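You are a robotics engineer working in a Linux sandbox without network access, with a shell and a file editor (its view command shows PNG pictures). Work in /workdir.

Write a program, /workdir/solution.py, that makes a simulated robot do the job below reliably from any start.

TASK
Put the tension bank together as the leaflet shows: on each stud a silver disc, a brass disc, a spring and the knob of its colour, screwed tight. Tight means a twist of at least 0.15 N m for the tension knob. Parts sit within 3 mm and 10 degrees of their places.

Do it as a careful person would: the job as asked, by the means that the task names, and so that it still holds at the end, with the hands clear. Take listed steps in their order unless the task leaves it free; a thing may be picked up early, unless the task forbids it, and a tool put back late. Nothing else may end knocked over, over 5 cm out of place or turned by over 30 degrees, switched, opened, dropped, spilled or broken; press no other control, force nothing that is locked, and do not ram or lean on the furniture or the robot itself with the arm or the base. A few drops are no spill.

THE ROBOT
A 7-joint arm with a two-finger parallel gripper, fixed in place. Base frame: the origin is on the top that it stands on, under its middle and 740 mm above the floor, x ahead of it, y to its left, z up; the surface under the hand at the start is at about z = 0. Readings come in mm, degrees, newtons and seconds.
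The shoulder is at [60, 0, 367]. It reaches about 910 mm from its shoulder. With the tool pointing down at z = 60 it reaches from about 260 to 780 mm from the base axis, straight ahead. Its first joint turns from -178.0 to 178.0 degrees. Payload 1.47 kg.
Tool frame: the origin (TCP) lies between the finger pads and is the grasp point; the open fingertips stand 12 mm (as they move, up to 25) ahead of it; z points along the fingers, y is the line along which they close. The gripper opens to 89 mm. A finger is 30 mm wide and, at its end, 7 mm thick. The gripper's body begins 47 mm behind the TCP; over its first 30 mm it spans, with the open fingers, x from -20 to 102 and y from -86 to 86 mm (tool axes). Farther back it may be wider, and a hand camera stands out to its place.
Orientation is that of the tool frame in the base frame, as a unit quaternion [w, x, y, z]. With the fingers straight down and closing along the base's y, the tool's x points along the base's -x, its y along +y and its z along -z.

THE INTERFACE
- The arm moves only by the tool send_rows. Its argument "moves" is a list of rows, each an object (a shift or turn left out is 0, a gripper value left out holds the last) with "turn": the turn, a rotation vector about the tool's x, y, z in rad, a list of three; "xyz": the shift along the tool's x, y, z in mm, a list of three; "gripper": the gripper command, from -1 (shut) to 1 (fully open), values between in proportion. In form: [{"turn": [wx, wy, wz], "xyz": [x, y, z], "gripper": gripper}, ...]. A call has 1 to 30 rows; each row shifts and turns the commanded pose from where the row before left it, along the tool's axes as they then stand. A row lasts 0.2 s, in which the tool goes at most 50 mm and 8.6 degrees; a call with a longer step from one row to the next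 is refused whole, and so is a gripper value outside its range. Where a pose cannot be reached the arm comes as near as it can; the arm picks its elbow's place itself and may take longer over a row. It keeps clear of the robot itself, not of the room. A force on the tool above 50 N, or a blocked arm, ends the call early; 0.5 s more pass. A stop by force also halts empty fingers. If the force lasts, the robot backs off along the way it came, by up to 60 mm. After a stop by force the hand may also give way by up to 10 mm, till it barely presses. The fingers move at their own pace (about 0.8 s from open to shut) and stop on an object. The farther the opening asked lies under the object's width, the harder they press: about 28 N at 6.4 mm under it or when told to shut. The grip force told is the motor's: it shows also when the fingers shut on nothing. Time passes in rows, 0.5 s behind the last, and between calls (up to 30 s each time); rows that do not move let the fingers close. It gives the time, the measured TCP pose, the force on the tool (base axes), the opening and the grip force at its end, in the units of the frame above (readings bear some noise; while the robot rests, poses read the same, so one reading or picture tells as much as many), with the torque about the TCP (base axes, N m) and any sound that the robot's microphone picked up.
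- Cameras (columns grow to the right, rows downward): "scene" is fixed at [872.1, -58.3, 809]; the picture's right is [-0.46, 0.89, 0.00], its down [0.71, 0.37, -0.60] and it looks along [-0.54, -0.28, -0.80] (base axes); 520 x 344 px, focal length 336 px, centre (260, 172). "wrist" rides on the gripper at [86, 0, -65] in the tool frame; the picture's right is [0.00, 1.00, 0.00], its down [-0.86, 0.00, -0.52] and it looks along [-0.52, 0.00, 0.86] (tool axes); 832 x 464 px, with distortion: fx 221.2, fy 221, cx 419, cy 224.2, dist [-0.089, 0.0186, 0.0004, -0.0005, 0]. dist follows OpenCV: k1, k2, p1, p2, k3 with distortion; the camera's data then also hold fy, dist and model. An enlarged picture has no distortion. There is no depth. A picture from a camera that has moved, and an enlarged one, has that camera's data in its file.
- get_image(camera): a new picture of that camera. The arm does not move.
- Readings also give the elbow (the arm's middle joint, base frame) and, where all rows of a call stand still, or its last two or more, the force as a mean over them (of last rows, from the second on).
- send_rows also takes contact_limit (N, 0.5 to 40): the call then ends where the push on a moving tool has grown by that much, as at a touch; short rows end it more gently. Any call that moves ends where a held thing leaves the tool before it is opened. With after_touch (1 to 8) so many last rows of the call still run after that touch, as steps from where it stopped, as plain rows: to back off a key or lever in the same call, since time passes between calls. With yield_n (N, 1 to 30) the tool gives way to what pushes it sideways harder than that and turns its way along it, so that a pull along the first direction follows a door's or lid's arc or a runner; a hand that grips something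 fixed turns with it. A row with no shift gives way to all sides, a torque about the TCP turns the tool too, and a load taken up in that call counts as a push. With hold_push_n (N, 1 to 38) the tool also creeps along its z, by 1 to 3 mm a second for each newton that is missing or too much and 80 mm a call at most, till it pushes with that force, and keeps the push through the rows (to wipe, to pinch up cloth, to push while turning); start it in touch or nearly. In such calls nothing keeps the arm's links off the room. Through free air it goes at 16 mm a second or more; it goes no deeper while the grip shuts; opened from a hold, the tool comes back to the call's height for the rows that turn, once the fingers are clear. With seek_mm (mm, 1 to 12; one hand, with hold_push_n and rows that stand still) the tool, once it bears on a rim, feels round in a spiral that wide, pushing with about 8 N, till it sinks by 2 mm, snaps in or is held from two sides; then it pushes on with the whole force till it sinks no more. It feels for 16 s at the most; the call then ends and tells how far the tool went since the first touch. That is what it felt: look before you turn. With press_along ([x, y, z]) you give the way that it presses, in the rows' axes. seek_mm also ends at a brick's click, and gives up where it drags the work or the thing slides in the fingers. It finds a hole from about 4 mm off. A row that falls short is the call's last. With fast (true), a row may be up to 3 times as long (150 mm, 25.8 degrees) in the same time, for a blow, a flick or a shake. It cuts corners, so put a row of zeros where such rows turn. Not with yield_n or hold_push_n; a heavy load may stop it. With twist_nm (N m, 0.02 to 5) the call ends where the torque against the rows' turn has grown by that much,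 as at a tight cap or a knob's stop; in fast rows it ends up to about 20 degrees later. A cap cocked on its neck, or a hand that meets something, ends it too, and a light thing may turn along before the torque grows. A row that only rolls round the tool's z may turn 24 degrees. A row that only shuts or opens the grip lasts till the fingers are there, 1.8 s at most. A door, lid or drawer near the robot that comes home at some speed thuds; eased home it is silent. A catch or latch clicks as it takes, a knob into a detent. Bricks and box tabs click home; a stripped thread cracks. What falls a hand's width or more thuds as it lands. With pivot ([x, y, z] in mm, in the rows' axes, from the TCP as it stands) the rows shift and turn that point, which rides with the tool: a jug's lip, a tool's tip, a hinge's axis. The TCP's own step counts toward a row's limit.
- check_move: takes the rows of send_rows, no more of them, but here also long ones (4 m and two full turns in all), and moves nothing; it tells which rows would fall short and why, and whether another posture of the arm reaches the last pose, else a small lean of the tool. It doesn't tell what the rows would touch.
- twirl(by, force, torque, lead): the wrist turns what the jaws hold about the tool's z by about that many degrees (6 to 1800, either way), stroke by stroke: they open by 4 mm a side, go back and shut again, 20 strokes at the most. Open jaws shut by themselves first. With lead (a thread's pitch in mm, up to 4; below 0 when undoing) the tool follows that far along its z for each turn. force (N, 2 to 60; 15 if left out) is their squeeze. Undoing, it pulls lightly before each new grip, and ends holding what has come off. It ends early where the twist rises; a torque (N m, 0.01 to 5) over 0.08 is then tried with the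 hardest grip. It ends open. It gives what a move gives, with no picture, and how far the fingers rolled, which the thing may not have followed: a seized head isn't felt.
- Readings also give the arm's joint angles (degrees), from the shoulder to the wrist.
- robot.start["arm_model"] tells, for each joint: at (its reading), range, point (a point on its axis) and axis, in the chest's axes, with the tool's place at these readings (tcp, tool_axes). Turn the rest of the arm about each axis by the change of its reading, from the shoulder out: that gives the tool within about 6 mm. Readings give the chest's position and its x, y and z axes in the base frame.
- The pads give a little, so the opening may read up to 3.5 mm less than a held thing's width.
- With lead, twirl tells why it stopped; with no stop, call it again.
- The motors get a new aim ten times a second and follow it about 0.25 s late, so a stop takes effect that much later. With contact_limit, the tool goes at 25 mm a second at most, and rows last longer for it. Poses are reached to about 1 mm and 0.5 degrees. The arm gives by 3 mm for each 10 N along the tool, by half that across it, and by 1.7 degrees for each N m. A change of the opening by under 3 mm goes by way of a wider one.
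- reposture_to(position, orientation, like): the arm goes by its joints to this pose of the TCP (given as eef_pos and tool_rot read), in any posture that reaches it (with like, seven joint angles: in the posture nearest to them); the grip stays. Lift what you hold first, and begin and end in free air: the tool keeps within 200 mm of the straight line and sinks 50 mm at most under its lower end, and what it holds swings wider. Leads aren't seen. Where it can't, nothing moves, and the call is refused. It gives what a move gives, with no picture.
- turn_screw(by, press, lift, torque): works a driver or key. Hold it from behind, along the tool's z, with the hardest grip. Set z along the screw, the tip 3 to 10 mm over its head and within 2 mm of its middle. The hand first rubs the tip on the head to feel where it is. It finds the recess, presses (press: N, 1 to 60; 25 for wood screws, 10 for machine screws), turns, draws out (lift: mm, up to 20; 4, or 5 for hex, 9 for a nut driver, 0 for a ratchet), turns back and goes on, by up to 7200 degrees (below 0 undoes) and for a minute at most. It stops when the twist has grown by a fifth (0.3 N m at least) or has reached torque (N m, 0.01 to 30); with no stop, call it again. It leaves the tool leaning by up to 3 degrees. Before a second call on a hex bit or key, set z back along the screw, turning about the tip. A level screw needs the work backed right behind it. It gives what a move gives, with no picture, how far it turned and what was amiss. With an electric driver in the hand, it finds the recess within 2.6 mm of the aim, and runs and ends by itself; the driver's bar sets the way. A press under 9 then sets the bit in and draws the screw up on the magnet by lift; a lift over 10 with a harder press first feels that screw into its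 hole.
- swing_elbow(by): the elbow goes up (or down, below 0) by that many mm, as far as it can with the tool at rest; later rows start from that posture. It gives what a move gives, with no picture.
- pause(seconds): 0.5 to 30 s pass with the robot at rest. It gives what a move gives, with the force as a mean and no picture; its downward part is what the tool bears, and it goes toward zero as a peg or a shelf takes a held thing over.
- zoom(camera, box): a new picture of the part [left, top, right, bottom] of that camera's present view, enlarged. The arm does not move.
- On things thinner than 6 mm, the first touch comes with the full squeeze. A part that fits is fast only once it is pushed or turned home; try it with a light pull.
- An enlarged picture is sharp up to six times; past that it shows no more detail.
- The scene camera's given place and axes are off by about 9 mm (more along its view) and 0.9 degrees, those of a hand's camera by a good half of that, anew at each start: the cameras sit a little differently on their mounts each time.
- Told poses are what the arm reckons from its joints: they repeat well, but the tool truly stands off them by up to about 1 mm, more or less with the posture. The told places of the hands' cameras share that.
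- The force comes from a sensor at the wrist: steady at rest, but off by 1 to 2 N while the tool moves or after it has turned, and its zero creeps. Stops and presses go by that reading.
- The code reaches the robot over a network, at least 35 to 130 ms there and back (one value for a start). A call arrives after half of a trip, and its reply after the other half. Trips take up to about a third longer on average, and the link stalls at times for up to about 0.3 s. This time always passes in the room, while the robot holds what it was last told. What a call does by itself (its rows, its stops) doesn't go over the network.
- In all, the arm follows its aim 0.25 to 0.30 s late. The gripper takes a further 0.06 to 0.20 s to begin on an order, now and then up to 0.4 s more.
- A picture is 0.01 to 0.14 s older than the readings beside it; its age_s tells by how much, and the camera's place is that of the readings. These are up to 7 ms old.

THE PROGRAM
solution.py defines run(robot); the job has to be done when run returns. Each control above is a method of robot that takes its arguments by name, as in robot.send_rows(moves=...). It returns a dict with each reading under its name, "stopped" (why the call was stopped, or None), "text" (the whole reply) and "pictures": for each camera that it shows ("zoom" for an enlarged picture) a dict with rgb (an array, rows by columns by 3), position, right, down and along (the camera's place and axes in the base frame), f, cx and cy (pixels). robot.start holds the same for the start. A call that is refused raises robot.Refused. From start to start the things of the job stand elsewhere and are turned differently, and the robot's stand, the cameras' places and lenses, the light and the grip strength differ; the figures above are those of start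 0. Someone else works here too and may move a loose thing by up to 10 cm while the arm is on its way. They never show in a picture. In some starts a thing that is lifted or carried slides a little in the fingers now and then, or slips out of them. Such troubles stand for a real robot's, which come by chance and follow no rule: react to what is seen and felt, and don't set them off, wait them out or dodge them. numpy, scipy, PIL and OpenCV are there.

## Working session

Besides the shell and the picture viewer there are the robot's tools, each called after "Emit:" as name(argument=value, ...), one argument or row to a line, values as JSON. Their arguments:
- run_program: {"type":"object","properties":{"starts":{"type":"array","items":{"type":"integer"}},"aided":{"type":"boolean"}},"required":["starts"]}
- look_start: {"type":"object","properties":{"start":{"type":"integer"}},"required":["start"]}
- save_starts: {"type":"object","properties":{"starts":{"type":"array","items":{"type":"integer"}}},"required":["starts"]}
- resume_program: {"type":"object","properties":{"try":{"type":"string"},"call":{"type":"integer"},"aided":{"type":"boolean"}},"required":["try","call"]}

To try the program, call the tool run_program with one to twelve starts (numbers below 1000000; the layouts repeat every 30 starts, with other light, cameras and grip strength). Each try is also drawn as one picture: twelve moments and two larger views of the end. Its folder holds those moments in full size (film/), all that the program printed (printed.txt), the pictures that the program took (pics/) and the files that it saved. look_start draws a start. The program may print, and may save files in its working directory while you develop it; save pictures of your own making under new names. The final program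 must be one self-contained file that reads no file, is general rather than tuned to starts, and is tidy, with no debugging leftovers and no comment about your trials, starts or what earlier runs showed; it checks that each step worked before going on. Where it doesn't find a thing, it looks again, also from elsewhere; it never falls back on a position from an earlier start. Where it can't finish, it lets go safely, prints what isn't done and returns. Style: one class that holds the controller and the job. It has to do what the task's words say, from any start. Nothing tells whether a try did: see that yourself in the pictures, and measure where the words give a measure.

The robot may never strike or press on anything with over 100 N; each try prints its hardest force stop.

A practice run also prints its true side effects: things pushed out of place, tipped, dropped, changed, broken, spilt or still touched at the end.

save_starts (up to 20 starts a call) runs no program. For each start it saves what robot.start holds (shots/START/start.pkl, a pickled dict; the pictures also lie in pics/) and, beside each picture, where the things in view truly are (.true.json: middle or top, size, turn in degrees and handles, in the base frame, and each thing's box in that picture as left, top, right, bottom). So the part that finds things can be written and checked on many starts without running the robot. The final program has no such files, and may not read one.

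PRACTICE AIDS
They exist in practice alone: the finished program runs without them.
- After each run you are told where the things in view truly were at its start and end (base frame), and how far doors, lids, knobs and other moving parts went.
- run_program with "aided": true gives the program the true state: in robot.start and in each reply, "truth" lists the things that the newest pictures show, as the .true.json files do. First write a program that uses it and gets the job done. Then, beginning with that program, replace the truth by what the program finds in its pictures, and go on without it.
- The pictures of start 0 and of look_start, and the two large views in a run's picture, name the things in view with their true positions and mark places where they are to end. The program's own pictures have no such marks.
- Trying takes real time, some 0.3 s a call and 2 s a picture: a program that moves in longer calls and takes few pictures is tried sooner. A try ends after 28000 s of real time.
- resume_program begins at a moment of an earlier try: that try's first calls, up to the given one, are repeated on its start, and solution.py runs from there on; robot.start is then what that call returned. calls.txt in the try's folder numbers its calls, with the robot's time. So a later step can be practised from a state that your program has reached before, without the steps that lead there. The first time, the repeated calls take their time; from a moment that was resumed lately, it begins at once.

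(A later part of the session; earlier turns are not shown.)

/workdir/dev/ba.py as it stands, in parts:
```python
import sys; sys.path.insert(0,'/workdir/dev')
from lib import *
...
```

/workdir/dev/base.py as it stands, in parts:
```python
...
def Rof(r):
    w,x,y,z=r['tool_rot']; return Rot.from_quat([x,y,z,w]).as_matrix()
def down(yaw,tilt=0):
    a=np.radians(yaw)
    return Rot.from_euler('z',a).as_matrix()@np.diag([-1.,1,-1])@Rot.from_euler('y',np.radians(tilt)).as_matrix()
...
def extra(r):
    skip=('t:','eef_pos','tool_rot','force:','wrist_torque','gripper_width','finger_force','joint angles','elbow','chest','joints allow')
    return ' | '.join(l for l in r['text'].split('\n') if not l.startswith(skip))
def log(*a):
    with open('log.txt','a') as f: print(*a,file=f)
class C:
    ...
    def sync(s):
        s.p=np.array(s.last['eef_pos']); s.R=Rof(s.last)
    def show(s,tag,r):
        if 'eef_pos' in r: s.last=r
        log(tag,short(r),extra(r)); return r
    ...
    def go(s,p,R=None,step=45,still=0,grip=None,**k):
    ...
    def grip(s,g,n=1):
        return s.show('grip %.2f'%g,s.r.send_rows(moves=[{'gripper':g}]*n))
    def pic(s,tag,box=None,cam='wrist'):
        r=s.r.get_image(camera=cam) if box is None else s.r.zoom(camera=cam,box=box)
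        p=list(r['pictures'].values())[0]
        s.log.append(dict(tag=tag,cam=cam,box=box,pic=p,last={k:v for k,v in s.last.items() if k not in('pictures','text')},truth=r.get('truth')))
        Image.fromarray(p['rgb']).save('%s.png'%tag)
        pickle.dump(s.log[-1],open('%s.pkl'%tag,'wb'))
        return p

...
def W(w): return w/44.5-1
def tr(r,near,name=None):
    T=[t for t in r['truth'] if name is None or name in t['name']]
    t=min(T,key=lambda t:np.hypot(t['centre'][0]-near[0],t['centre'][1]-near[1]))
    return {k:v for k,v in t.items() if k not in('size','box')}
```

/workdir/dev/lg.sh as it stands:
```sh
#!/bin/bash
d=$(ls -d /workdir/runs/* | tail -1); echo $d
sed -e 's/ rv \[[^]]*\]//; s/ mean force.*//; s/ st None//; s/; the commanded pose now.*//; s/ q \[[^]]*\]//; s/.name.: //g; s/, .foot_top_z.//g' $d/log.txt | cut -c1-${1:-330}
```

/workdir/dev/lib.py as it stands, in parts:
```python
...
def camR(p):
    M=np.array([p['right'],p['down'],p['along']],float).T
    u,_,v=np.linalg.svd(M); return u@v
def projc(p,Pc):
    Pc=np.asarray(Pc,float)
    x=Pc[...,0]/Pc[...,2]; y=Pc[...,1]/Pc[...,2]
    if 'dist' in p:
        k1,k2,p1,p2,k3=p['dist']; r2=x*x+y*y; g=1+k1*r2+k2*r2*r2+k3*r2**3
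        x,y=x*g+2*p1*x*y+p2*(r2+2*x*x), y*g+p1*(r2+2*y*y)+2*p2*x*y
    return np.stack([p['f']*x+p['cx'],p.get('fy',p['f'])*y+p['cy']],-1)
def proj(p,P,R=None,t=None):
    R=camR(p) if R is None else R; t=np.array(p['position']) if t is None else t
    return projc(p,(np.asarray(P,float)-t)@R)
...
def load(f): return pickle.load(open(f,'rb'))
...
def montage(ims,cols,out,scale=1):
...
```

```bash
cd /workdir; dev/lg.sh 420
```

```text
/workdir/runs/009_start21
go [600 230 120] t 100.6 p [599.5, 229.7, 119.4] F [0.0, 0.2, -0.1] T [-0.02, 0.0, 0.0] w 50.4 ff 0.0
go [654 188 100] t 102.1 p [654.2, 187.5, 100.5] F [0.0, 0.7, 0.2] T [-0.1, 0.0, 0.0] w 50.4 ff 0.0
[654.0, 188.0]
go [654. 188.  80.] t 103.5 p [653.9, 187.2, 80.5] F [-0.4, 0.7, 0.0] T [-0.11, -0.06, 0.01] w 50.4 ff 0.0
[730.0, 232.0]
go [730. 232.  60.] t 105.2 p [730.1, 231.9, 60.3] F [-0.2, -0.1, -0.2] T [0.01, -0.03, -0.01] w 50.4 ff 0.1
[730.0, 232.0]
go [730.  232.   38.5] t 107.0 p [730.2, 231.6, 38.9] F [0.0, -0.1, -0.2] T [0.01, 0.0, 0.0] w 50.4 ff 0.1
grip -0.48 t 109.0 p [730.1, 231.7, 39.0] F [-0.1, -0.1, 0.0] T [0.02, -0.01, 0.0] w 27.6 ff 15.9
go [730. 232. 120.] t 110.5 p [729.7, 232.5, 120.2] F [0.0, 0.6, -0.3] T [-0.08, -0.01, -0.01] w 27.6 ff 16.1
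{'tension knob', 'centre': [729.0, 232.0, 97.0], 'yaw': -24.0, 'tilt': 1: [89.0, 106.0]}
go [412.5 335.  120. ] t 113.1 p [411.4, 334.2, 118.0] F [-0.3, 0.5, -0.4] T [-0.08, -0.06, 0.01] w 27.6 ff 16.7 
go [412.5 335.  101.5] t 114.8 p [412.4, 334.1, 100.1] F [-0.1, -0.1, -0.2] T [0.0, -0.02, 0.0] w 27.6 ff 16.1
{'tension knob', 'centre': [411.0, 334.0, 77.0], 'yaw': -24.0, 'tilt': 1: [68.0, 85.0]}
go [412.5 335.   87.5] t 117.8 p [412.9, 335.3, 91.6] F [3.1, 3.1, -1.8] T [0.08, -0.1, -0.02] w 27.6 ff 16.3 st stopped in row 10: the force on the tool changed by as much as was asked
pause t 118.9 p [412.9, 335.3, 91.6] F [3.3, 3.2, -1.9] T [0.06, -0.07, -0.02] w 27.6 ff 16.1
{'tension knob', 'centre': [413.0, 335.0, 68.0], 'yaw': -21.0, 'tilt': 0: [60.0, 76.0]}
twirl t 169.7 p [412.3, 335.4, 89.7] F [0.0, 0.2, -0.5] T [-0.04, -0.01, -0.01] w 41.2 ff 0.0
{'tension knob', 'centre': [413.0, 335.0, 66.0], 'yaw': -16.0, 'tilt': 0: [58.0, 74.0]} {'cone spring', 'centre': [413.0, 334.0, 46.0], 'yaw': -96.0, 'tilt': 0: [38.0, 54.0]}
twirl t 220.4 p [411.7, 335.8, 88.0] F [0.1, 0.6, 0.0] T [-0.1, 0.0, -0.01] w 41.2 ff 0.0
{'tension knob', 'centre': [413.0, 335.0, 64.0], 'yaw': -16.0, 'tilt': 0: [56.0, 72.0]} {'cone spring', 'centre': [413.0, 334.0, 46.0], 'yaw': -96.0, 'tilt': 0: [38.0, 54.0]}
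twirl t 271.4 p [411.8, 335.9, 86.0] F [-0.3, 0.7, -0.3] T [-0.12, -0.04, 0.0] w 41.2 ff 0.1
{'tension knob', 'centre': [413.0, 335.0, 62.0], 'yaw': -16.0, 'tilt': 0: [54.0, 70.0]} {'cone spring', 'centre': [413.0, 334.0, 46.0], 'yaw': -96.0, 'tilt': 0: [38.0, 54.0]}
twirl t 284.3 p [411.7, 335.8, 85.8] F [-0.4, 0.4, -0.3] T [-0.08, -0.07, 0.0] w 41.2 ff 0.0 st the twist at the wrist rose to the torque asked for
{'tension knob', 'centre': [413.0, 335.0, 62.0], 'yaw': -40.0, 'tilt': 0: [54.0, 70.0]} {'cone spring', 'centre': [413.0, 334.0, 46.0], 'yaw': -96.0, 'tilt': 0: [38.0, 54.0]}
grip 0.12 t 285.9 p [411.7, 335.8, 85.8] F [-0.5, 0.5, -0.3] T [-0.08, -0.07, 0.0] w 50.4 ff 0.1
go [411.7 335.8 130. ] t 287.2 p [411.5, 335.5, 130.1] F [-0.4, 0.5, -0.2] T [-0.09, -0.07, -0.01] w 50.4 ff 0.2
```

```bash
cd /workdir; tail -5 runs/009_start21/calls.txt; cat dev/base.py > solution.py; cat >> solution.py <<'E'
def run(robot):
    c=C(robot)
    S=c.p[:2].copy()
    c.go([*S,86],still=2)
    c.grip(W(21),3)
    def feel(sg,n):
        for i in range(n):
            r=robot.send_rows(moves=[{'turn':[0,0,sg*np.radians(2)]},{},{}]); 
            k=tr(robot.zoom(camera='wrist',box=[350,190,490,300]),S,'knob') if i%3==2 else {}
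            log('feel',sg,r['wrist_torque'],r['force'],r['gripper_width'],r['finger_force'],r['joint angles'][6],k.get('yaw'),extra(r)[-60:])
        c.last=r; c.sync()
    feel(1,9)
    c.grip(W(40),2)
    for tq in (.3,.45,.7):
        r=c.show('twirl %.2f'%tq,robot.twirl(by=90,force=15,torque=tq,lead=1.0)); c.sync()
        log(tr(robot.zoom(camera='wrist',box=[350,190,490,300]),S,'knob'))
    c.grip(W(50)); c.go([*c.p[:2],130],still=2)
    # settling
    for d in ([30,0,0],[-30,0,0],[.5,0,0],[.5,0,0],[.5,0,0],[.5,0,0],[-.5,0,0],[-.5,0,0],[-.5,0,0],[0,.5,0],[0,.5,0],[0,-.5,0],[0,-.5,0]):
        r=robot.send_rows(moves=[{'xyz':list(c.R.T@d)}]); a=r['eef_pos']
        r=robot.pause(seconds=.5); b=r['eef_pos']
        p=robot.get_image(camera='wrist')['pictures']['wrist']
        log(d,a,b,np.round(p['position']-Rof(r)@[86,0,-65],1))
    c.last=r; c.sync()
    cam=robot.start['pictures']['scene'] if 'scene' in robot.start['pictures'] else robot.get_image(camera='scene')['pictures']['scene']
    P=np.array([560,110,330.])
    v=P-cam['position']; az=np.degrees(np.arctan2(v[1],v[0])); log(az)
    c.go([450,250,250],down(-180))
    for k,(yaw,w) in enumerate([(az-360,32),(az-360,88),(az-270,32)]):
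        c.go(P,down(yaw),grip=W(w),still=6)
        q=P+[0,0,95]-cam['position']; u=cam['cx']+cam['f']*(q@cam['right'])/(q@cam['along']); vv=cam['cy']+cam['f']*(q@cam['down'])/(q@cam['along'])
        c.pic('hand%d'%k,[int(u-120),max(0,int(vv-80)),int(u+120),int(vv+80)],'scene')
E
```

```text
102 284.3 s twirl
103 284.4 s zoom
104 285.9 s send_rows
105 287.2 s send_rows
106 287.3 s zoom
```

Emit:
resume_program(
  try="009_start21",
  call=105,
  aided=true,
)

```text
start 21: the program ran to its end; ended at 392 s after 70 calls; force stops 0; side effects: none; picture: runs/010_start21/film.png
truly, at the start (base frame, mm): lower tension disc middle [250.0, 420.0, 19.0], turned 0.0 degrees; upper tension disc middle [640.0, 420.0, 19.0], turned 0.0 degrees; cone spring middle [484.0, 448.0, 16.0], turned -90.0 degrees; lower tension disc middle [185.0, 420.0, 19.0], turned 0.0 degrees; upper tension disc middle [705.0, 420.0, 19.0], turned 0.0 degrees; cone spring middle [113.0, 404.0, 16.0], turned 38.0 degrees; lower tension disc middle [250.0, 355.0, 19.0], turned 0.0 degrees; upper tension disc middle [640.0, 355.0, 19.0], turned 0.0 degrees; cone spring middle [513.0, 132.0, 8.0], turned -45.0 degrees; lower tension disc middle [185.0, 355.0, 19.0], turned 0.0 degrees; upper tension disc middle [705.0, 355.0, 19.0], turned 0.0 degrees; cone spring middle [469.0, 146.0, 16.0], turned -94.0 degrees; tension knob middle [678.0, 292.0, 16.0], turned -19.0 degrees; tension knob middle [654.0, 188.0, 16.0], turned -22.0 degrees; tension knob middle [753.0, 397.0, 16.0], turned 165.0 degrees; tension knob middle [390.0, 421.0, 16.0], turned -98.0 degrees
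truly, at the end (base frame, mm): lower tension disc middle [250.0, 420.0, 19.0], turned 0.0 degrees; upper tension disc middle [640.0, 420.0, 19.0], turned 0.0 degrees; cone spring middle [484.0, 448.0, 16.0], turned -90.0 degrees; lower tension disc middle [185.0, 420.0, 19.0], turned 0.0 degrees; upper tension disc middle [705.0, 420.0, 19.0], turned 0.0 degrees; cone spring middle [113.0, 404.0, 16.0], turned 38.0 degrees; lower tension disc middle [413.0, 334.0, 30.0], turned 0.0 degrees; upper tension disc middle [413.0, 334.0, 35.0], turned -1.0 degrees; cone spring middle [513.0, 132.0, 8.0], turned -45.0 degrees; lower tension disc middle [185.0, 355.0, 19.0], turned 0.0 degrees; upper tension disc middle [705.0, 355.0, 19.0], turned 0.0 degrees; cone spring middle [413.0, 334.0, 46.0], turned -96.0 degrees; tension knob middle [678.0, 292.0, 16.0], turned -19.0 degrees; tension knob middle [413.0, 335.0, 62.0], turned -60.0 degrees; tension knob middle [753.0, 397.0, 16.0], turned 165.0 degrees; tension knob middle [390.0, 421.0, 16.0], turned -98.0 degrees
```

```bash
cd /workdir; dev/lg.sh 300
```

```text
/workdir/runs/010_start21
go [411.7 335.6  86. ] t 288.4 p [412.3, 336.0, 85.9] F [-0.1, 0.5, -0.2] T [-0.1, -0.01, 0.0] w 50.4 ff 0.0
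grip -0.53 t 290.3 p [411.5, 335.7, 86.2] F [-0.9, 0.1, 1.2] T [-0.14, -0.05, 0.0] w 27.1 ff 21.5
feel 1 [-0.01, -0.02, 0.1] [-0.2, 0.5, 0.2] 27.1 21.2 71.0 None
feel 1 [0.04, -0.01, 0.15] [-1.8, 2.1, -0.2] 27.1 21.8 72.4 None
feel 1 [-0.18, 0.05, 0.13] [0.6, 2.5, 0.0] 27.1 22.8 74.3 -44.0
feel 1 [-0.02, -0.08, 0.11] [-0.8, 0.5, 0.1] 27.1 22.1 75.8 None
feel 1 [-0.06, -0.04, 0.15] [0.4, 1.4, -0.2] 27.1 21.9 77.4 None
feel 1 [-0.17, 0.03, 0.25] [-0.4, -0.1, 0.9] 27.1 22.3 79.9 -48.0
feel 1 [-0.05, -0.11, 0.19] [0.7, 1.3, -0.1] 27.1 22.2 81.4 None
feel 1 [-0.07, 0.0, 0.26] [-2.8, 1.6, 1.3] 27.6 22.1 82.9 None
feel 1 [-0.09, -0.04, 0.22] [-1.4, 0.4, 0.9] 27.6 22.3 84.5 -51.0
grip -0.10 t 303.4 p [411.9, 335.7, 86.1] F [-0.2, 0.4, 0.1] T [-0.08, -0.02, -0.01] w 39.6 ff 0.1
twirl 0.30 t 316.9 p [411.6, 336.2, 85.3] F [0.3, 0.2, 0.1] T [-0.05, 0.05, -0.01] w 41.2 ff 0.2 st the twist at the wrist rose to the torque asked for
{'tension knob', 'centre': [413.0, 335.0, 62.0], 'yaw': -58.0, 'tilt': 0: [54.0, 70.0]}
twirl 0.45 t 325.9 p [412.6, 336.0, 85.4] F [-0.2, 0.5, -0.3] T [-0.11, -0.03, 0.0] w 41.2 ff 0.1
{'tension knob', 'centre': [413.0, 335.0, 62.0], 'yaw': -59.0, 'tilt': 0: [54.0, 70.0]}
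twirl 0.70 t 347.9 p [411.9, 334.7, 85.8] F [-0.5, 0.8, -0.7] T [-0.15, -0.07, 0.0] w 41.2 ff 0.0
{'tension knob', 'centre': [413.0, 335.0, 62.0], 'yaw': -60.0, 'tilt': 0: [54.0, 70.0]}
grip 0.12 t 349.2 p [412.0, 334.7, 85.8] F [-0.5, 0.7, -0.7] T [-0.13, -0.08, 0.0] w 50.4 ff 0.0
go [411.9 334.7 130. ] t 350.5 p [411.7, 334.2, 130.1] F [-0.1, 0.8, -0.2] T [-0.14, -0.02, 0.0] w 50.4 ff 0.1
[30, 0, 0] [441.7, 335.4, 129.8] [441.9, 335.1, 130.1] [442.5 336.  128.6]
[-30, 0, 0] [412.1, 334.8, 130.4] [412.3, 334.7, 130.2] [412.8 335.9 129.1]
[0.5, 0, 0] [412.3, 334.8, 130.2] [412.3, 334.8, 130.2] [412.8 335.9 129.1]
[0.5, 0, 0] [412.3, 334.8, 130.2] [412.3, 334.8, 130.2] [412.7 335.9 129.1]
[0.5, 0, 0] [413.9, 334.7, 130.4] [413.8, 334.7, 130.4] [414.2 336.  129.1]
[0.5, 0, 0] [413.8, 334.7, 130.4] [413.8, 334.8, 130.4] [414.2 336.  129.1]
[-0.5, 0, 0] [413.8, 334.8, 130.4] [413.8, 334.8, 130.4] [414.2 336.  129.1]
[-0.5, 0, 0] [412.4, 334.6, 130.1] [412.5, 334.5, 130.2] [413.  336.  128.8]
[-0.5, 0, 0] [412.5, 334.5, 130.2] [412.5, 334.6, 130.2] [413.  336.  128.8]
[0, 0.5, 0] [412.5, 334.6, 130.2] [412.5, 334.5, 130.1] [413.  336.  128.8]
[0, 0.5, 0] [412.1, 336.2, 130.1] [412.2, 336.0, 130.1] [412.8 337.4 128.9]
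[0, -0.5, 0] [412.3, 334.6, 130.2] [412.3, 334.7, 130.3] [412.8 335.8 128.8]
[0, -0.5, 0] [412.3, 334.7, 130.3] [412.3, 334.7, 130.3] [412.9 335.8 128.8]
134.84055889057336
go [450 250 250] t 381.6 p [450.0, 250.5, 249.5] F [0.1, 0.1, -0.4] T [-0.02, 0.01, -0.01] w 50.4 ff 0.1 
go [560. 110. 330.] t 384.6 p [559.5, 110.1, 329.9] F [-0.3, 0.6, -0.2] T [-0.11, -0.04, 0.0] w 32.4 ff 0.0
go [560. 110. 330.] t 387.5 p [559.5, 110.1, 329.9] F [0.0, 0.6, -0.3] T [-0.12, 0.01, -0.01] w 88.3 ff 0.0
go [560. 110. 330.] t 392.0 p [559.6, 109.9, 329.4] F [-0.1, 0.4, -0.1] T [-0.07, 0.0, 0.0] w 31.9 ff 0.0
```

```bash
cd /workdir; cat > dev/hand.py <<'E'
import sys; sys.path.insert(0,'/workdir/dev')
from lib import *
ims=[]
for k in range(3):
    d=load(f'/workdir/runs/010_start21/hand{k}.pkl'); p=d['pic']; Rt=Rof(d['last']); t=np.array(d['last']['eef_pos'])
    ax=1 if k<2 else 0
    a=np.arange(-140,140,.5); z=np.arange(-250,50,.5)
    A,Z=np.meshgrid(a,z); P=np.zeros(A.shape+(3,)); P[...,ax]=A; P[...,2]=Z
    uv=proj(p,P@Rt.T+t).astype(np.float32)
    im=cv2.remap(p['rgb'],uv[...,0],uv[...,1],cv2.INTER_CUBIC); im=(255*(im/255.)**.6).astype(np.uint8)
    for g in range(-120,140,40):
        x=int((g+140)*2); im[::4,x]=(255,0,0); cv2.putText(im,str(g),(x,595),0,.4,(255,255,0))
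    for g in range(-240,50,40):
        y=int((g+250)*2); im[y,::4]=(255,0,0); cv2.putText(im,str(g),(0,y),0,.4,(255,255,0))
    ims.append(im); print(Rt.T@(p['position']-t))
montage(ims,3,'/workdir/dev/m.png')
E
python3 dev/hand.py
```

```text
[ 4.32713049e+02  3.36573056e-01 -4.11667674e+02]
[ 4.32713049e+02  3.36573056e-01 -4.11667674e+02]
[   1.66498338  432.18129047 -412.5       ]
```

View /workdir/dev/m.png

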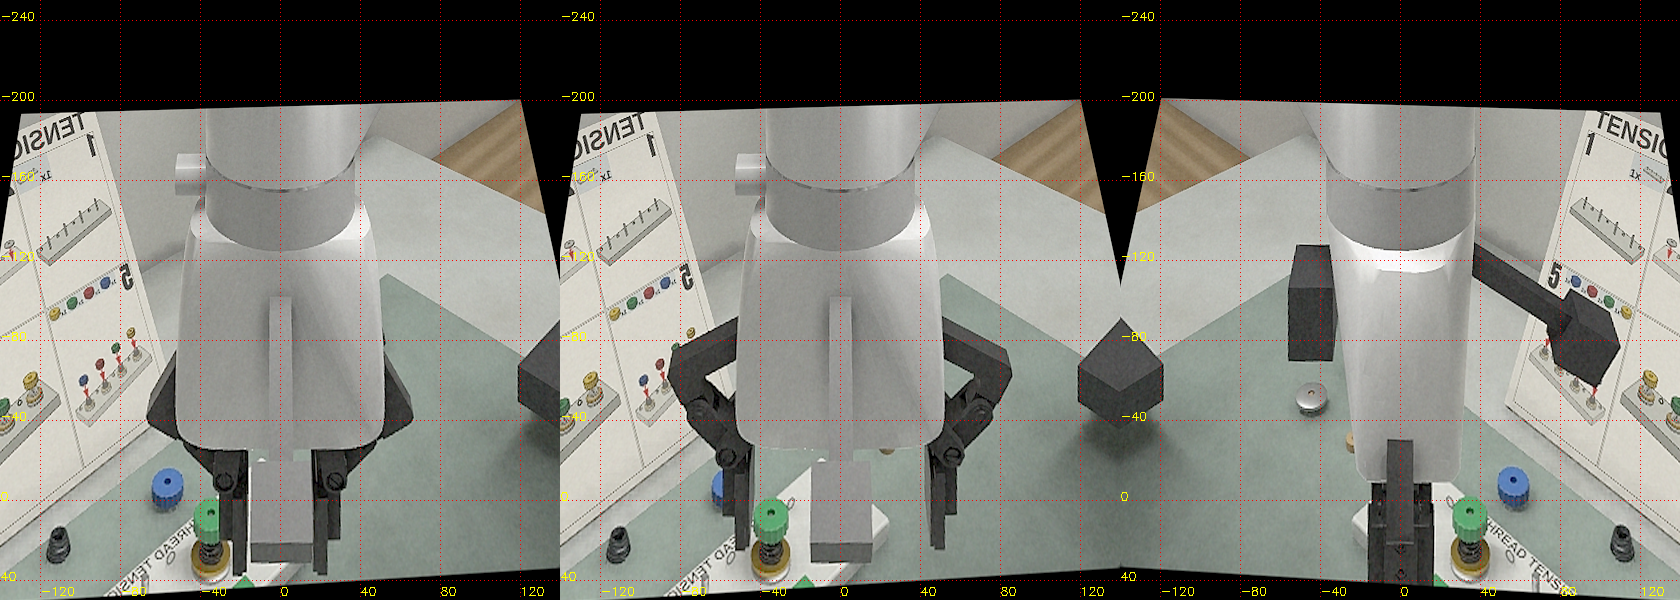

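```bash
cd /workdir; cat >> dev/lib.py <<'E'
def truth(s):
    T={}
    for c in ('scene','wrist'):
        for t in json.load(open(f'/workdir/shots/{s%30}/pics/000_{c}.true.json'))['things']:
            T[(t['name'],tuple(t['centre']))]=t
    return list(T.values())
def bankframe(s):
    T=truth(s)
    for t in T:
        if t['name']=='tension bank': return np.array([*t['centre'][:2],0]),Rot.from_euler('z',t['yaw'],degrees=True).as_matrix()
    lo=np.mean([t['centre'] for t in T if 'lower' in t['name']],0); up=np.mean([t['centre'] for t in T if 'upper' in t['name']],0)
    a=np.round(np.degrees(np.arctan2(*(up-lo)[1::-1]))/45)*45; R=Rot.from_euler('z',a,degrees=True).as_matrix()
    o=(lo+up)/2-R@[0,52.5,0]; o[2]=0
    return o,R
def start(s): return load(f'/workdir/shots/{s}/start.pkl')
E
cat > dev/room.py <<'E'
import sys; sys.path.insert(0,'/workdir/dev')
from lib import *
np.set_printoptions(precision=0,suppress=True,linewidth=160)
L=[]
for s in range(30):
    o,R=bankframe(s); d=start(s)
    print(s,o[:2],round(np.degrees(np.arctan2(R[1,0],R[0,0]))),'shoulder',((np.array([60,0,0])-o)@R)[:2],'tcp',(d['eef_pos']-o)@R,end=' | ' if s%2==0 else '\n')
    for t in truth(s):
        if 'spring' in t['name'] or 'knob' in t['name']:
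            c=np.array(t['centre']); L.append((s,*((c-o)@R)[:2],np.hypot(c[0]-60,c[1]),c[0],c[1]))
L=np.array(L)
for k,n in ((1,'X'),(2,'Y'),(3,'r')):
    i=np.argsort(L[:,k]); print(n,'lowest',L[i[:6]].astype(int).tolist(),'\n  highest',L[i[-8:]].astype(int).tolist())
g=np.maximum(abs(L[:,4])-140,abs(L[:,5])-220); i=np.argsort(g); print('plate',np.c_[L[i[:10]],g[i[:10]]].astype(int).tolist())
# top-down rectifications at the heights of interest
ims=[]
for s in (8,4,13,7,2,26):
    o,R=bankframe(s); p=start(s)['pictures']['scene']; im=cv2.resize(p['rgb'],None,fx=1,fy=1).copy()
    def line(a,b,col=(255,0,0),base=False):
        P=np.linspace(a,b,30); P=P if base else P@R.T+o
        Pc=(P-p['position'])@camR(p); uv=proj(p,P[Pc[:,2]>50]); cv2.polylines(im,[np.int32(uv*16)],False,col,1,cv2.LINE_AA,4)
    def poly(P,**k):
        for a,b in zip(P,P[1:]+P[:1]): line(a,b,**k)
    poly([(-228,158,0),(192,158,0),(192,293,265),(-228,293,265)])
    poly([(-140,-220,100),(140,-220,100),(140,220,100),(-140,220,100)],base=True,col=(255,255,0))
    for sg in (1,-1): poly([(sg*260,190,330),(sg*600,190,330),(sg*600,400,330),(sg*260,400,330)],col=(0,255,255))
    line((-900,400,0),(900,400,0),(255,0,255))
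    ims.append(im)
montage(ims,3,'/workdir/dev/m.png')
E
python3 dev/room.py
```

```text
0 [ 355. -335.] 180 shoulder [ 295. -335.] tcp [183. 126. 339.] | 1 [481.  -7.] -45 shoulder [-303. -293.] tcp [-28.   2. 289.]
2 [481.  -7.] -45 shoulder [-303. -293.] tcp [  67. -125.  352.] | 3 [495. 335.] 0 shoulder [-435. -335.] tcp [-447.   59.  336.]
4 [ 355. -335.] 180 shoulder [ 295. -335.] tcp [-107. -355.  271.] | 5 [345. 335.] 0 shoulder [-285. -335.] tcp [-228.   83.  256.]
6 [481.  -7.] -45 shoulder [-303. -293.] tcp [ 101. -235.  339.] | 7 [ 355. -335.] 180 shoulder [ 295. -335.] tcp [ -82. -184.  306.]
8 [445. 335.] 0 shoulder [-385. -335.] tcp [-12. -23. 317.] | 9 [395. 335.] 0 shoulder [-335. -335.] tcp [ -19. -226.  258.]
10 [488.  14.] -135 shoulder [ 313. -293.] tcp [291.  51. 264.] | 11 [445. 335.] 0 shoulder [-385. -335.] tcp [  13. -266.  355.]
12 [335. 255.] -90 shoulder [ 255. -275.] tcp [ -96. -175.  299.] | 13 [445. 335.] 0 shoulder [-385. -335.] tcp [  -1. -205.  298.]
14 [552. -78.] -45 shoulder [-403. -293.] tcp [-259.   36.  360.] | 15 [445. 335.] 0 shoulder [-385. -335.] tcp [-354.   45.  319.]
16 [545. 235.] 0 shoulder [-485. -235.] tcp [-102.   16.  336.] | 17 [395. 335.] 0 shoulder [-335. -335.] tcp [-157.    0.  259.]
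18 [488.  14.] -135 shoulder [ 313. -293.] tcp [ -16. -337.  272.] | 19 [395. 335.] 0 shoulder [-335. -335.] tcp [  22. -135.  346.]
20 [445. 335.] 0 shoulder [-385. -335.] tcp [-28. -79. 356.] | 21 [445. 335.] 0 shoulder [-385. -335.] tcp [-241.   81.  285.]
22 [481.  -7.] -45 shoulder [-303. -293.] tcp [-23.  -2. 262.] | 23 [516. -42.] -45 shoulder [-352. -293.] tcp [ 105. -146.  256.]
24 [495. 335.] 0 shoulder [-435. -335.] tcp [-113. -340.  360.] | 25 [395. 335.] 0 shoulder [-335. -335.] tcp [-126.  -74.  301.]
26 [335. 355.] -90 shoulder [ 355. -275.] tcp [ -34. -324.  270.] | 27 [481.  -7.] -45 shoulder [-303. -293.] tcp [ 168. -284.  345.]
28 [395. 335.] 0 shoulder [-335. -335.] tcp [-416.  -16.  286.] | 29 [395. 335.] 0 shoulder [-335. -335.] tcp [-322.   45.  270.]
X lowest [[25, -359, 22, 357, 36, 357], [17, -339, 28, 363, 56, 363], [6, -337, -69, 225, 193, 182], [9, -336, -34, 301, 59, 301], [29, -333, -35, 300, 62, 300], [21, -332, 69, 407, 113, 404]] 
  highest [[27, 347, 48, 734, 761, -219], [6, 348, -54, 693, 689, -292], [28, 350, -122, 717, 745, 213], [20, 352, -99, 773, 797, 236], [29, 356, -102, 729, 751, 233], [12, 357, 30, 322, 366, -102], [5, 359, -110, 682, 704, 225], [23, 359, -57, 749, 730, -337]]
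Y lowest [[16, 125, -326, 616, 670, -91], [24, 29, -265, 469, 524, 70], [15, 215, -229, 609, 660, 106], [10, 89, -228, 232, 263, 113], [16, -39, -224, 446, 506, 11], [20, 12, -210, 416, 457, 125]] 
  highest [[23, -265, 147, 449, 433, 250], [7, 313, 149, 484, 42, -484], [29, 312, 152, 809, 707, 487], [2, -256, 155, 449, 409, 284], [19, 294, 201, 826, 689, 536], [18, -301, 210, 793, 850, 79], [10, 311, 238, 531, 436, -375], [26, 246, 241, 528, 577, 109]]
r lowest [[22, -203, -207, 130, 190, -10], [23, -253, -205, 131, 191, -8], [2, -157, -207, 168, 223, -42], [0, 193, -171, 192, 162, -163], [23, -176, -200, 197, 249, -59], [7, 221, -147, 201, 134, -187]] 
  highest [[5, 345, 126, 780, 690, 461], [17, 312, 107, 783, 707, 442], [18, -301, 210, 793, 850, 79], [21, 308, 62, 798, 753, 397], [14, 276, 145, 808, 850, -171], [9, 337, 116, 809, 732, 451], [29, 312, 152, 809, 707, 487], [19, 294, 201, 826, 689, 536]]
plate [[7, 221, -147, 201, 134, -187, -6], [0, 193, -171, 192, 162, -163, 22], [4, 333, -89, 247, 22, -245, 25], [26, 104, -189, 264, 146, 250, 30], [25, -318, -67, 268, 77, 268, 48], [22, -203, -207, 130, 190, -10, 50], [5, -238, -65, 274, 107, 270, 50], [23, -253, -205, 131, 191, -8, 51], [6, -337, -69, 225, 193, 182, 53], [10, 335, -74, 219, 198, -171, 58]]
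```

View /workdir/dev/m.png

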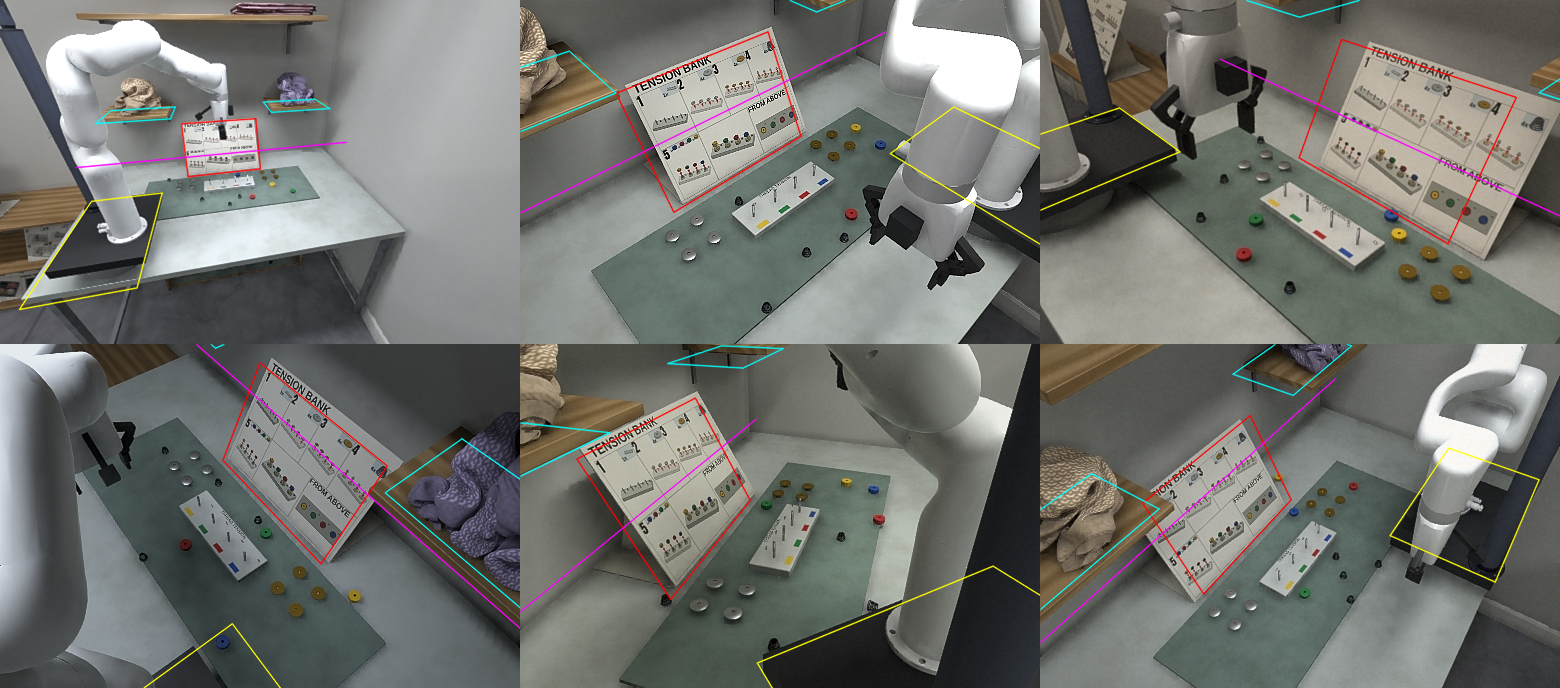

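```bash
cd /workdir; cat > dev/carve.py <<'E'
import sys; sys.path.insert(0,'/workdir/dev')
from lib import *
X,Y,Z=np.meshgrid(np.arange(-700,700,10.),np.arange(120,480,8.),np.arange(250,450,6.),indexing='ij')
P=np.stack([X,Y,Z],-1).reshape(-1,3); yes=np.zeros(len(P)); n=np.zeros(len(P))
leaf=[]
for s in range(30):
    o,R=bankframe(s); d=start(s)
    for c in('scene','wrist'):
        p=d['pictures'][c]; hsv=cv2.cvtColor(p['rgb'],cv2.COLOR_RGB2HSV)
        m=(hsv[...,1]>60)&((hsv[...,0]<28)|(hsv[...,0]>118))
        Pc=(P@R.T+o-p['position'])@camR(p); ok=(Pc[:,2]>30)&(np.hypot(Pc[:,0],Pc[:,1])<1.7*Pc[:,2]); uv=np.round(projc(p,np.where(ok[:,None],Pc,1))).astype(int)
        h,w=m.shape; ok&=(uv[:,0]>=0)&(uv[:,0]<w)&(uv[:,1]>=0)&(uv[:,1]<(h if c=='scene' else 265))
        n[ok]+=1; yes[ok]+=m[uv[ok,1],uv[ok,0]]
    p=d['pictures']['scene']
    u,v=np.meshgrid(np.arange(-320,320,2.),np.arange(340,-40,-2.))
    Q=np.stack([u,158+v*np.sin(.47),v*np.cos(.47)],-1)@R.T+o
    uv=proj(p,Q).astype(np.float32); im=cv2.remap(p['rgb'],uv[...,0],uv[...,1],cv2.INTER_LINEAR)
    im[170,::3]=(255,0,0); im[21,::3]=(255,0,0); im[::3,55]=(255,0,0); im[::3,265]=(255,0,0); leaf.append(im)
f=(yes/(n+.5)).reshape(X.shape); G=(f>.8)&(n.reshape(X.shape)>=5)
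for sg in(1,-1):
    m=G&(sg*X>0); print(sg,[(np.percentile(A[m],.5),np.percentile(A[m],99.5)) for A in (X,Y,Z)])
    for y in np.arange(120,300,16): 
        k=m&(Y==y)
        if k.any(): print('  ',y,abs(X[k]).min(),Z[k].min(),Z[k].max())
montage(leaf[:20],5,'/workdir/dev/m.png')
E
python3 dev/carve.py
```

```text
1 [(np.float64(260.0), np.float64(394.4)), (np.float64(120.0), np.float64(320.0)), (np.float64(340.0), np.float64(400.0))]
   120 290.0 382.0 406.0
   136 270.0 364.0 400.0
   152 260.0 352.0 394.0
   168 260.0 346.0 400.0
   184 260.0 334.0 394.0
   200 260.0 340.0 394.0
   216 260.0 340.0 394.0
   232 260.0 352.0 388.0
   248 260.0 352.0 394.0
   264 260.0 358.0 388.0
   280 260.0 358.0 394.0
   296 260.0 358.0 382.0
-1 [(np.float64(-500.0), np.float64(-270.0)), (np.float64(120.0), np.float64(432.0)), (np.float64(286.0), np.float64(448.0))]
   120 300.0 382.0 448.0
   136 280.0 364.0 442.0
   152 270.0 352.0 442.0
   168 270.0 340.0 448.0
   184 270.0 334.0 442.0
   200 270.0 328.0 448.0
   216 270.0 322.0 448.0
   232 270.0 316.0 448.0
   248 270.0 310.0 442.0
   264 270.0 310.0 436.0
   280 270.0 304.0 424.0
   296 270.0 298.0 442.0
```

View /workdir/dev/m.png

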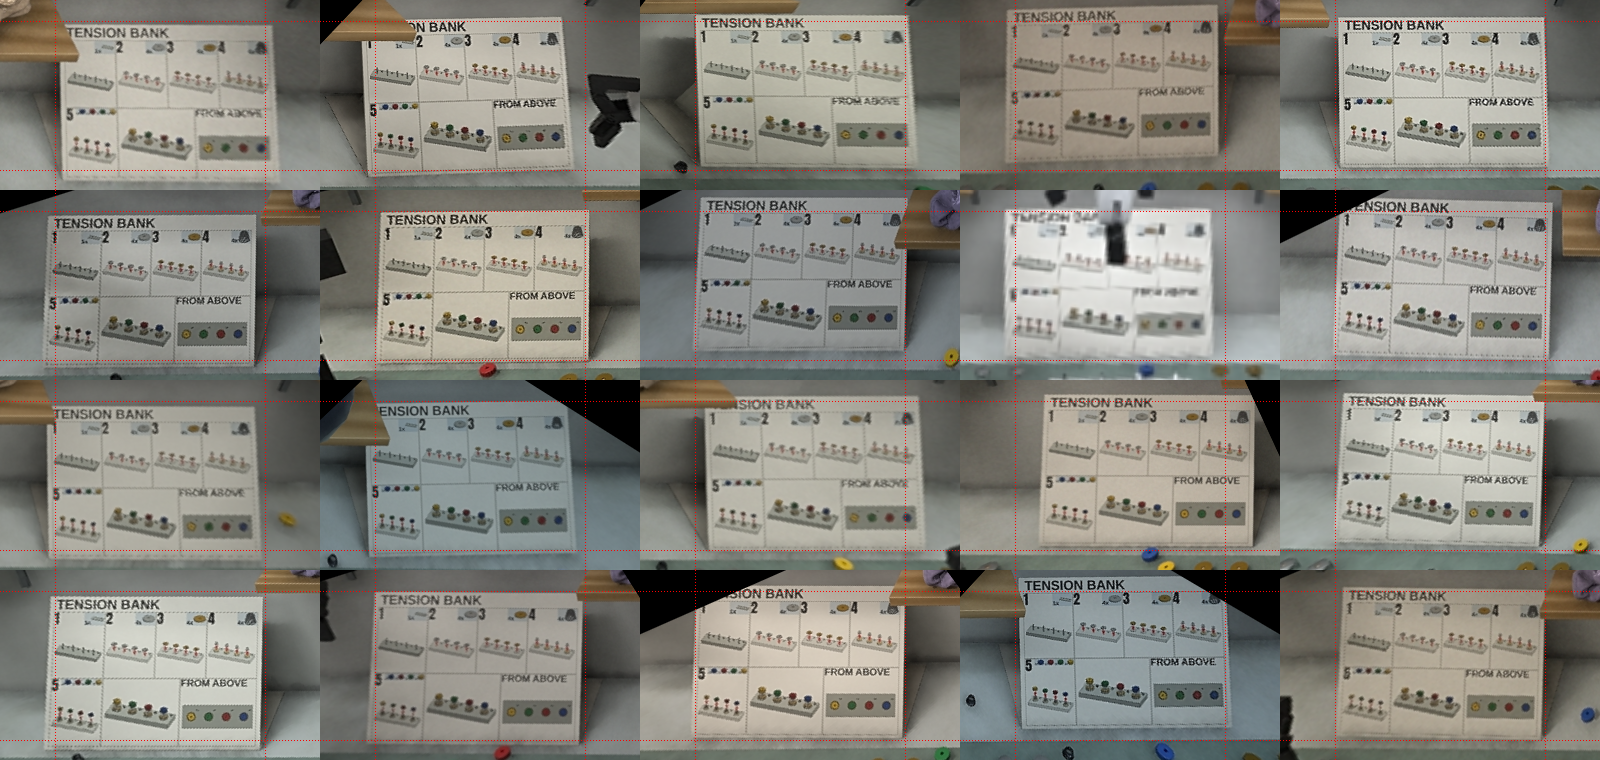

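```bash
cd /workdir; cat > dev/shape.py <<'E'
import sys; sys.path.insert(0,'/workdir/dev')
from lib import *
R0=np.array([[0,1,0],[-.8556,0,-.5177],[-.5177,0,.8556]]).T
x=np.array([2.41,.93,1.38,-.39,.03,.87])
def pose(d):
    Rt=Rof(d['last']); R=Rt@R0; t=d['last']['eef_pos']+Rt@[86,0,-65]
    return R@Rot.from_rotvec(x[3:6]/100).as_matrix(), t+R@x[:3]
# side-on rectification through the part's axis
ims=[]
for f,c,rings in [('007_start21/pre0',(250,355,16),[(16,0),(16,2.6),(3.3,5)]),('007_start21/pre1',(640,355,16),[(16,2.4),(16,5),(3.3,5)]),('007_start21/pre2',(469,146,8),[(11,.8),(7,15.2),(5,16)]),('009_start21/pre3',(730,232,8),[(14,0),(14,16),(3.3,16)]),('009_start21/end',(412.5,335,54),[(14,0),(14,16),(3.3,16)]),('007_start21/held2',None,[])]:
    d=load('/workdir/runs/%s.pkl'%f); p=d['pic']; im=(255*(p['rgb']/255.)**.7).astype(np.uint8); R,t=pose(d)
    for r,h in rings:
        a=np.linspace(0,6.283,40); uv=proj(p,np.c_[c[0]+r*np.cos(a),c[1]+r*np.sin(a),c[2]+h+0*a],R,t)
        for u in uv: cv2.circle(im,(int(round(u[0])),int(round(u[1]))),1,(255,0,255),-1)
    ims.append(im[110:,220:580])
montage(ims,3,'/workdir/dev/m.png',1.3)
E
python3 dev/shape.py
```

```text
(no output)
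```

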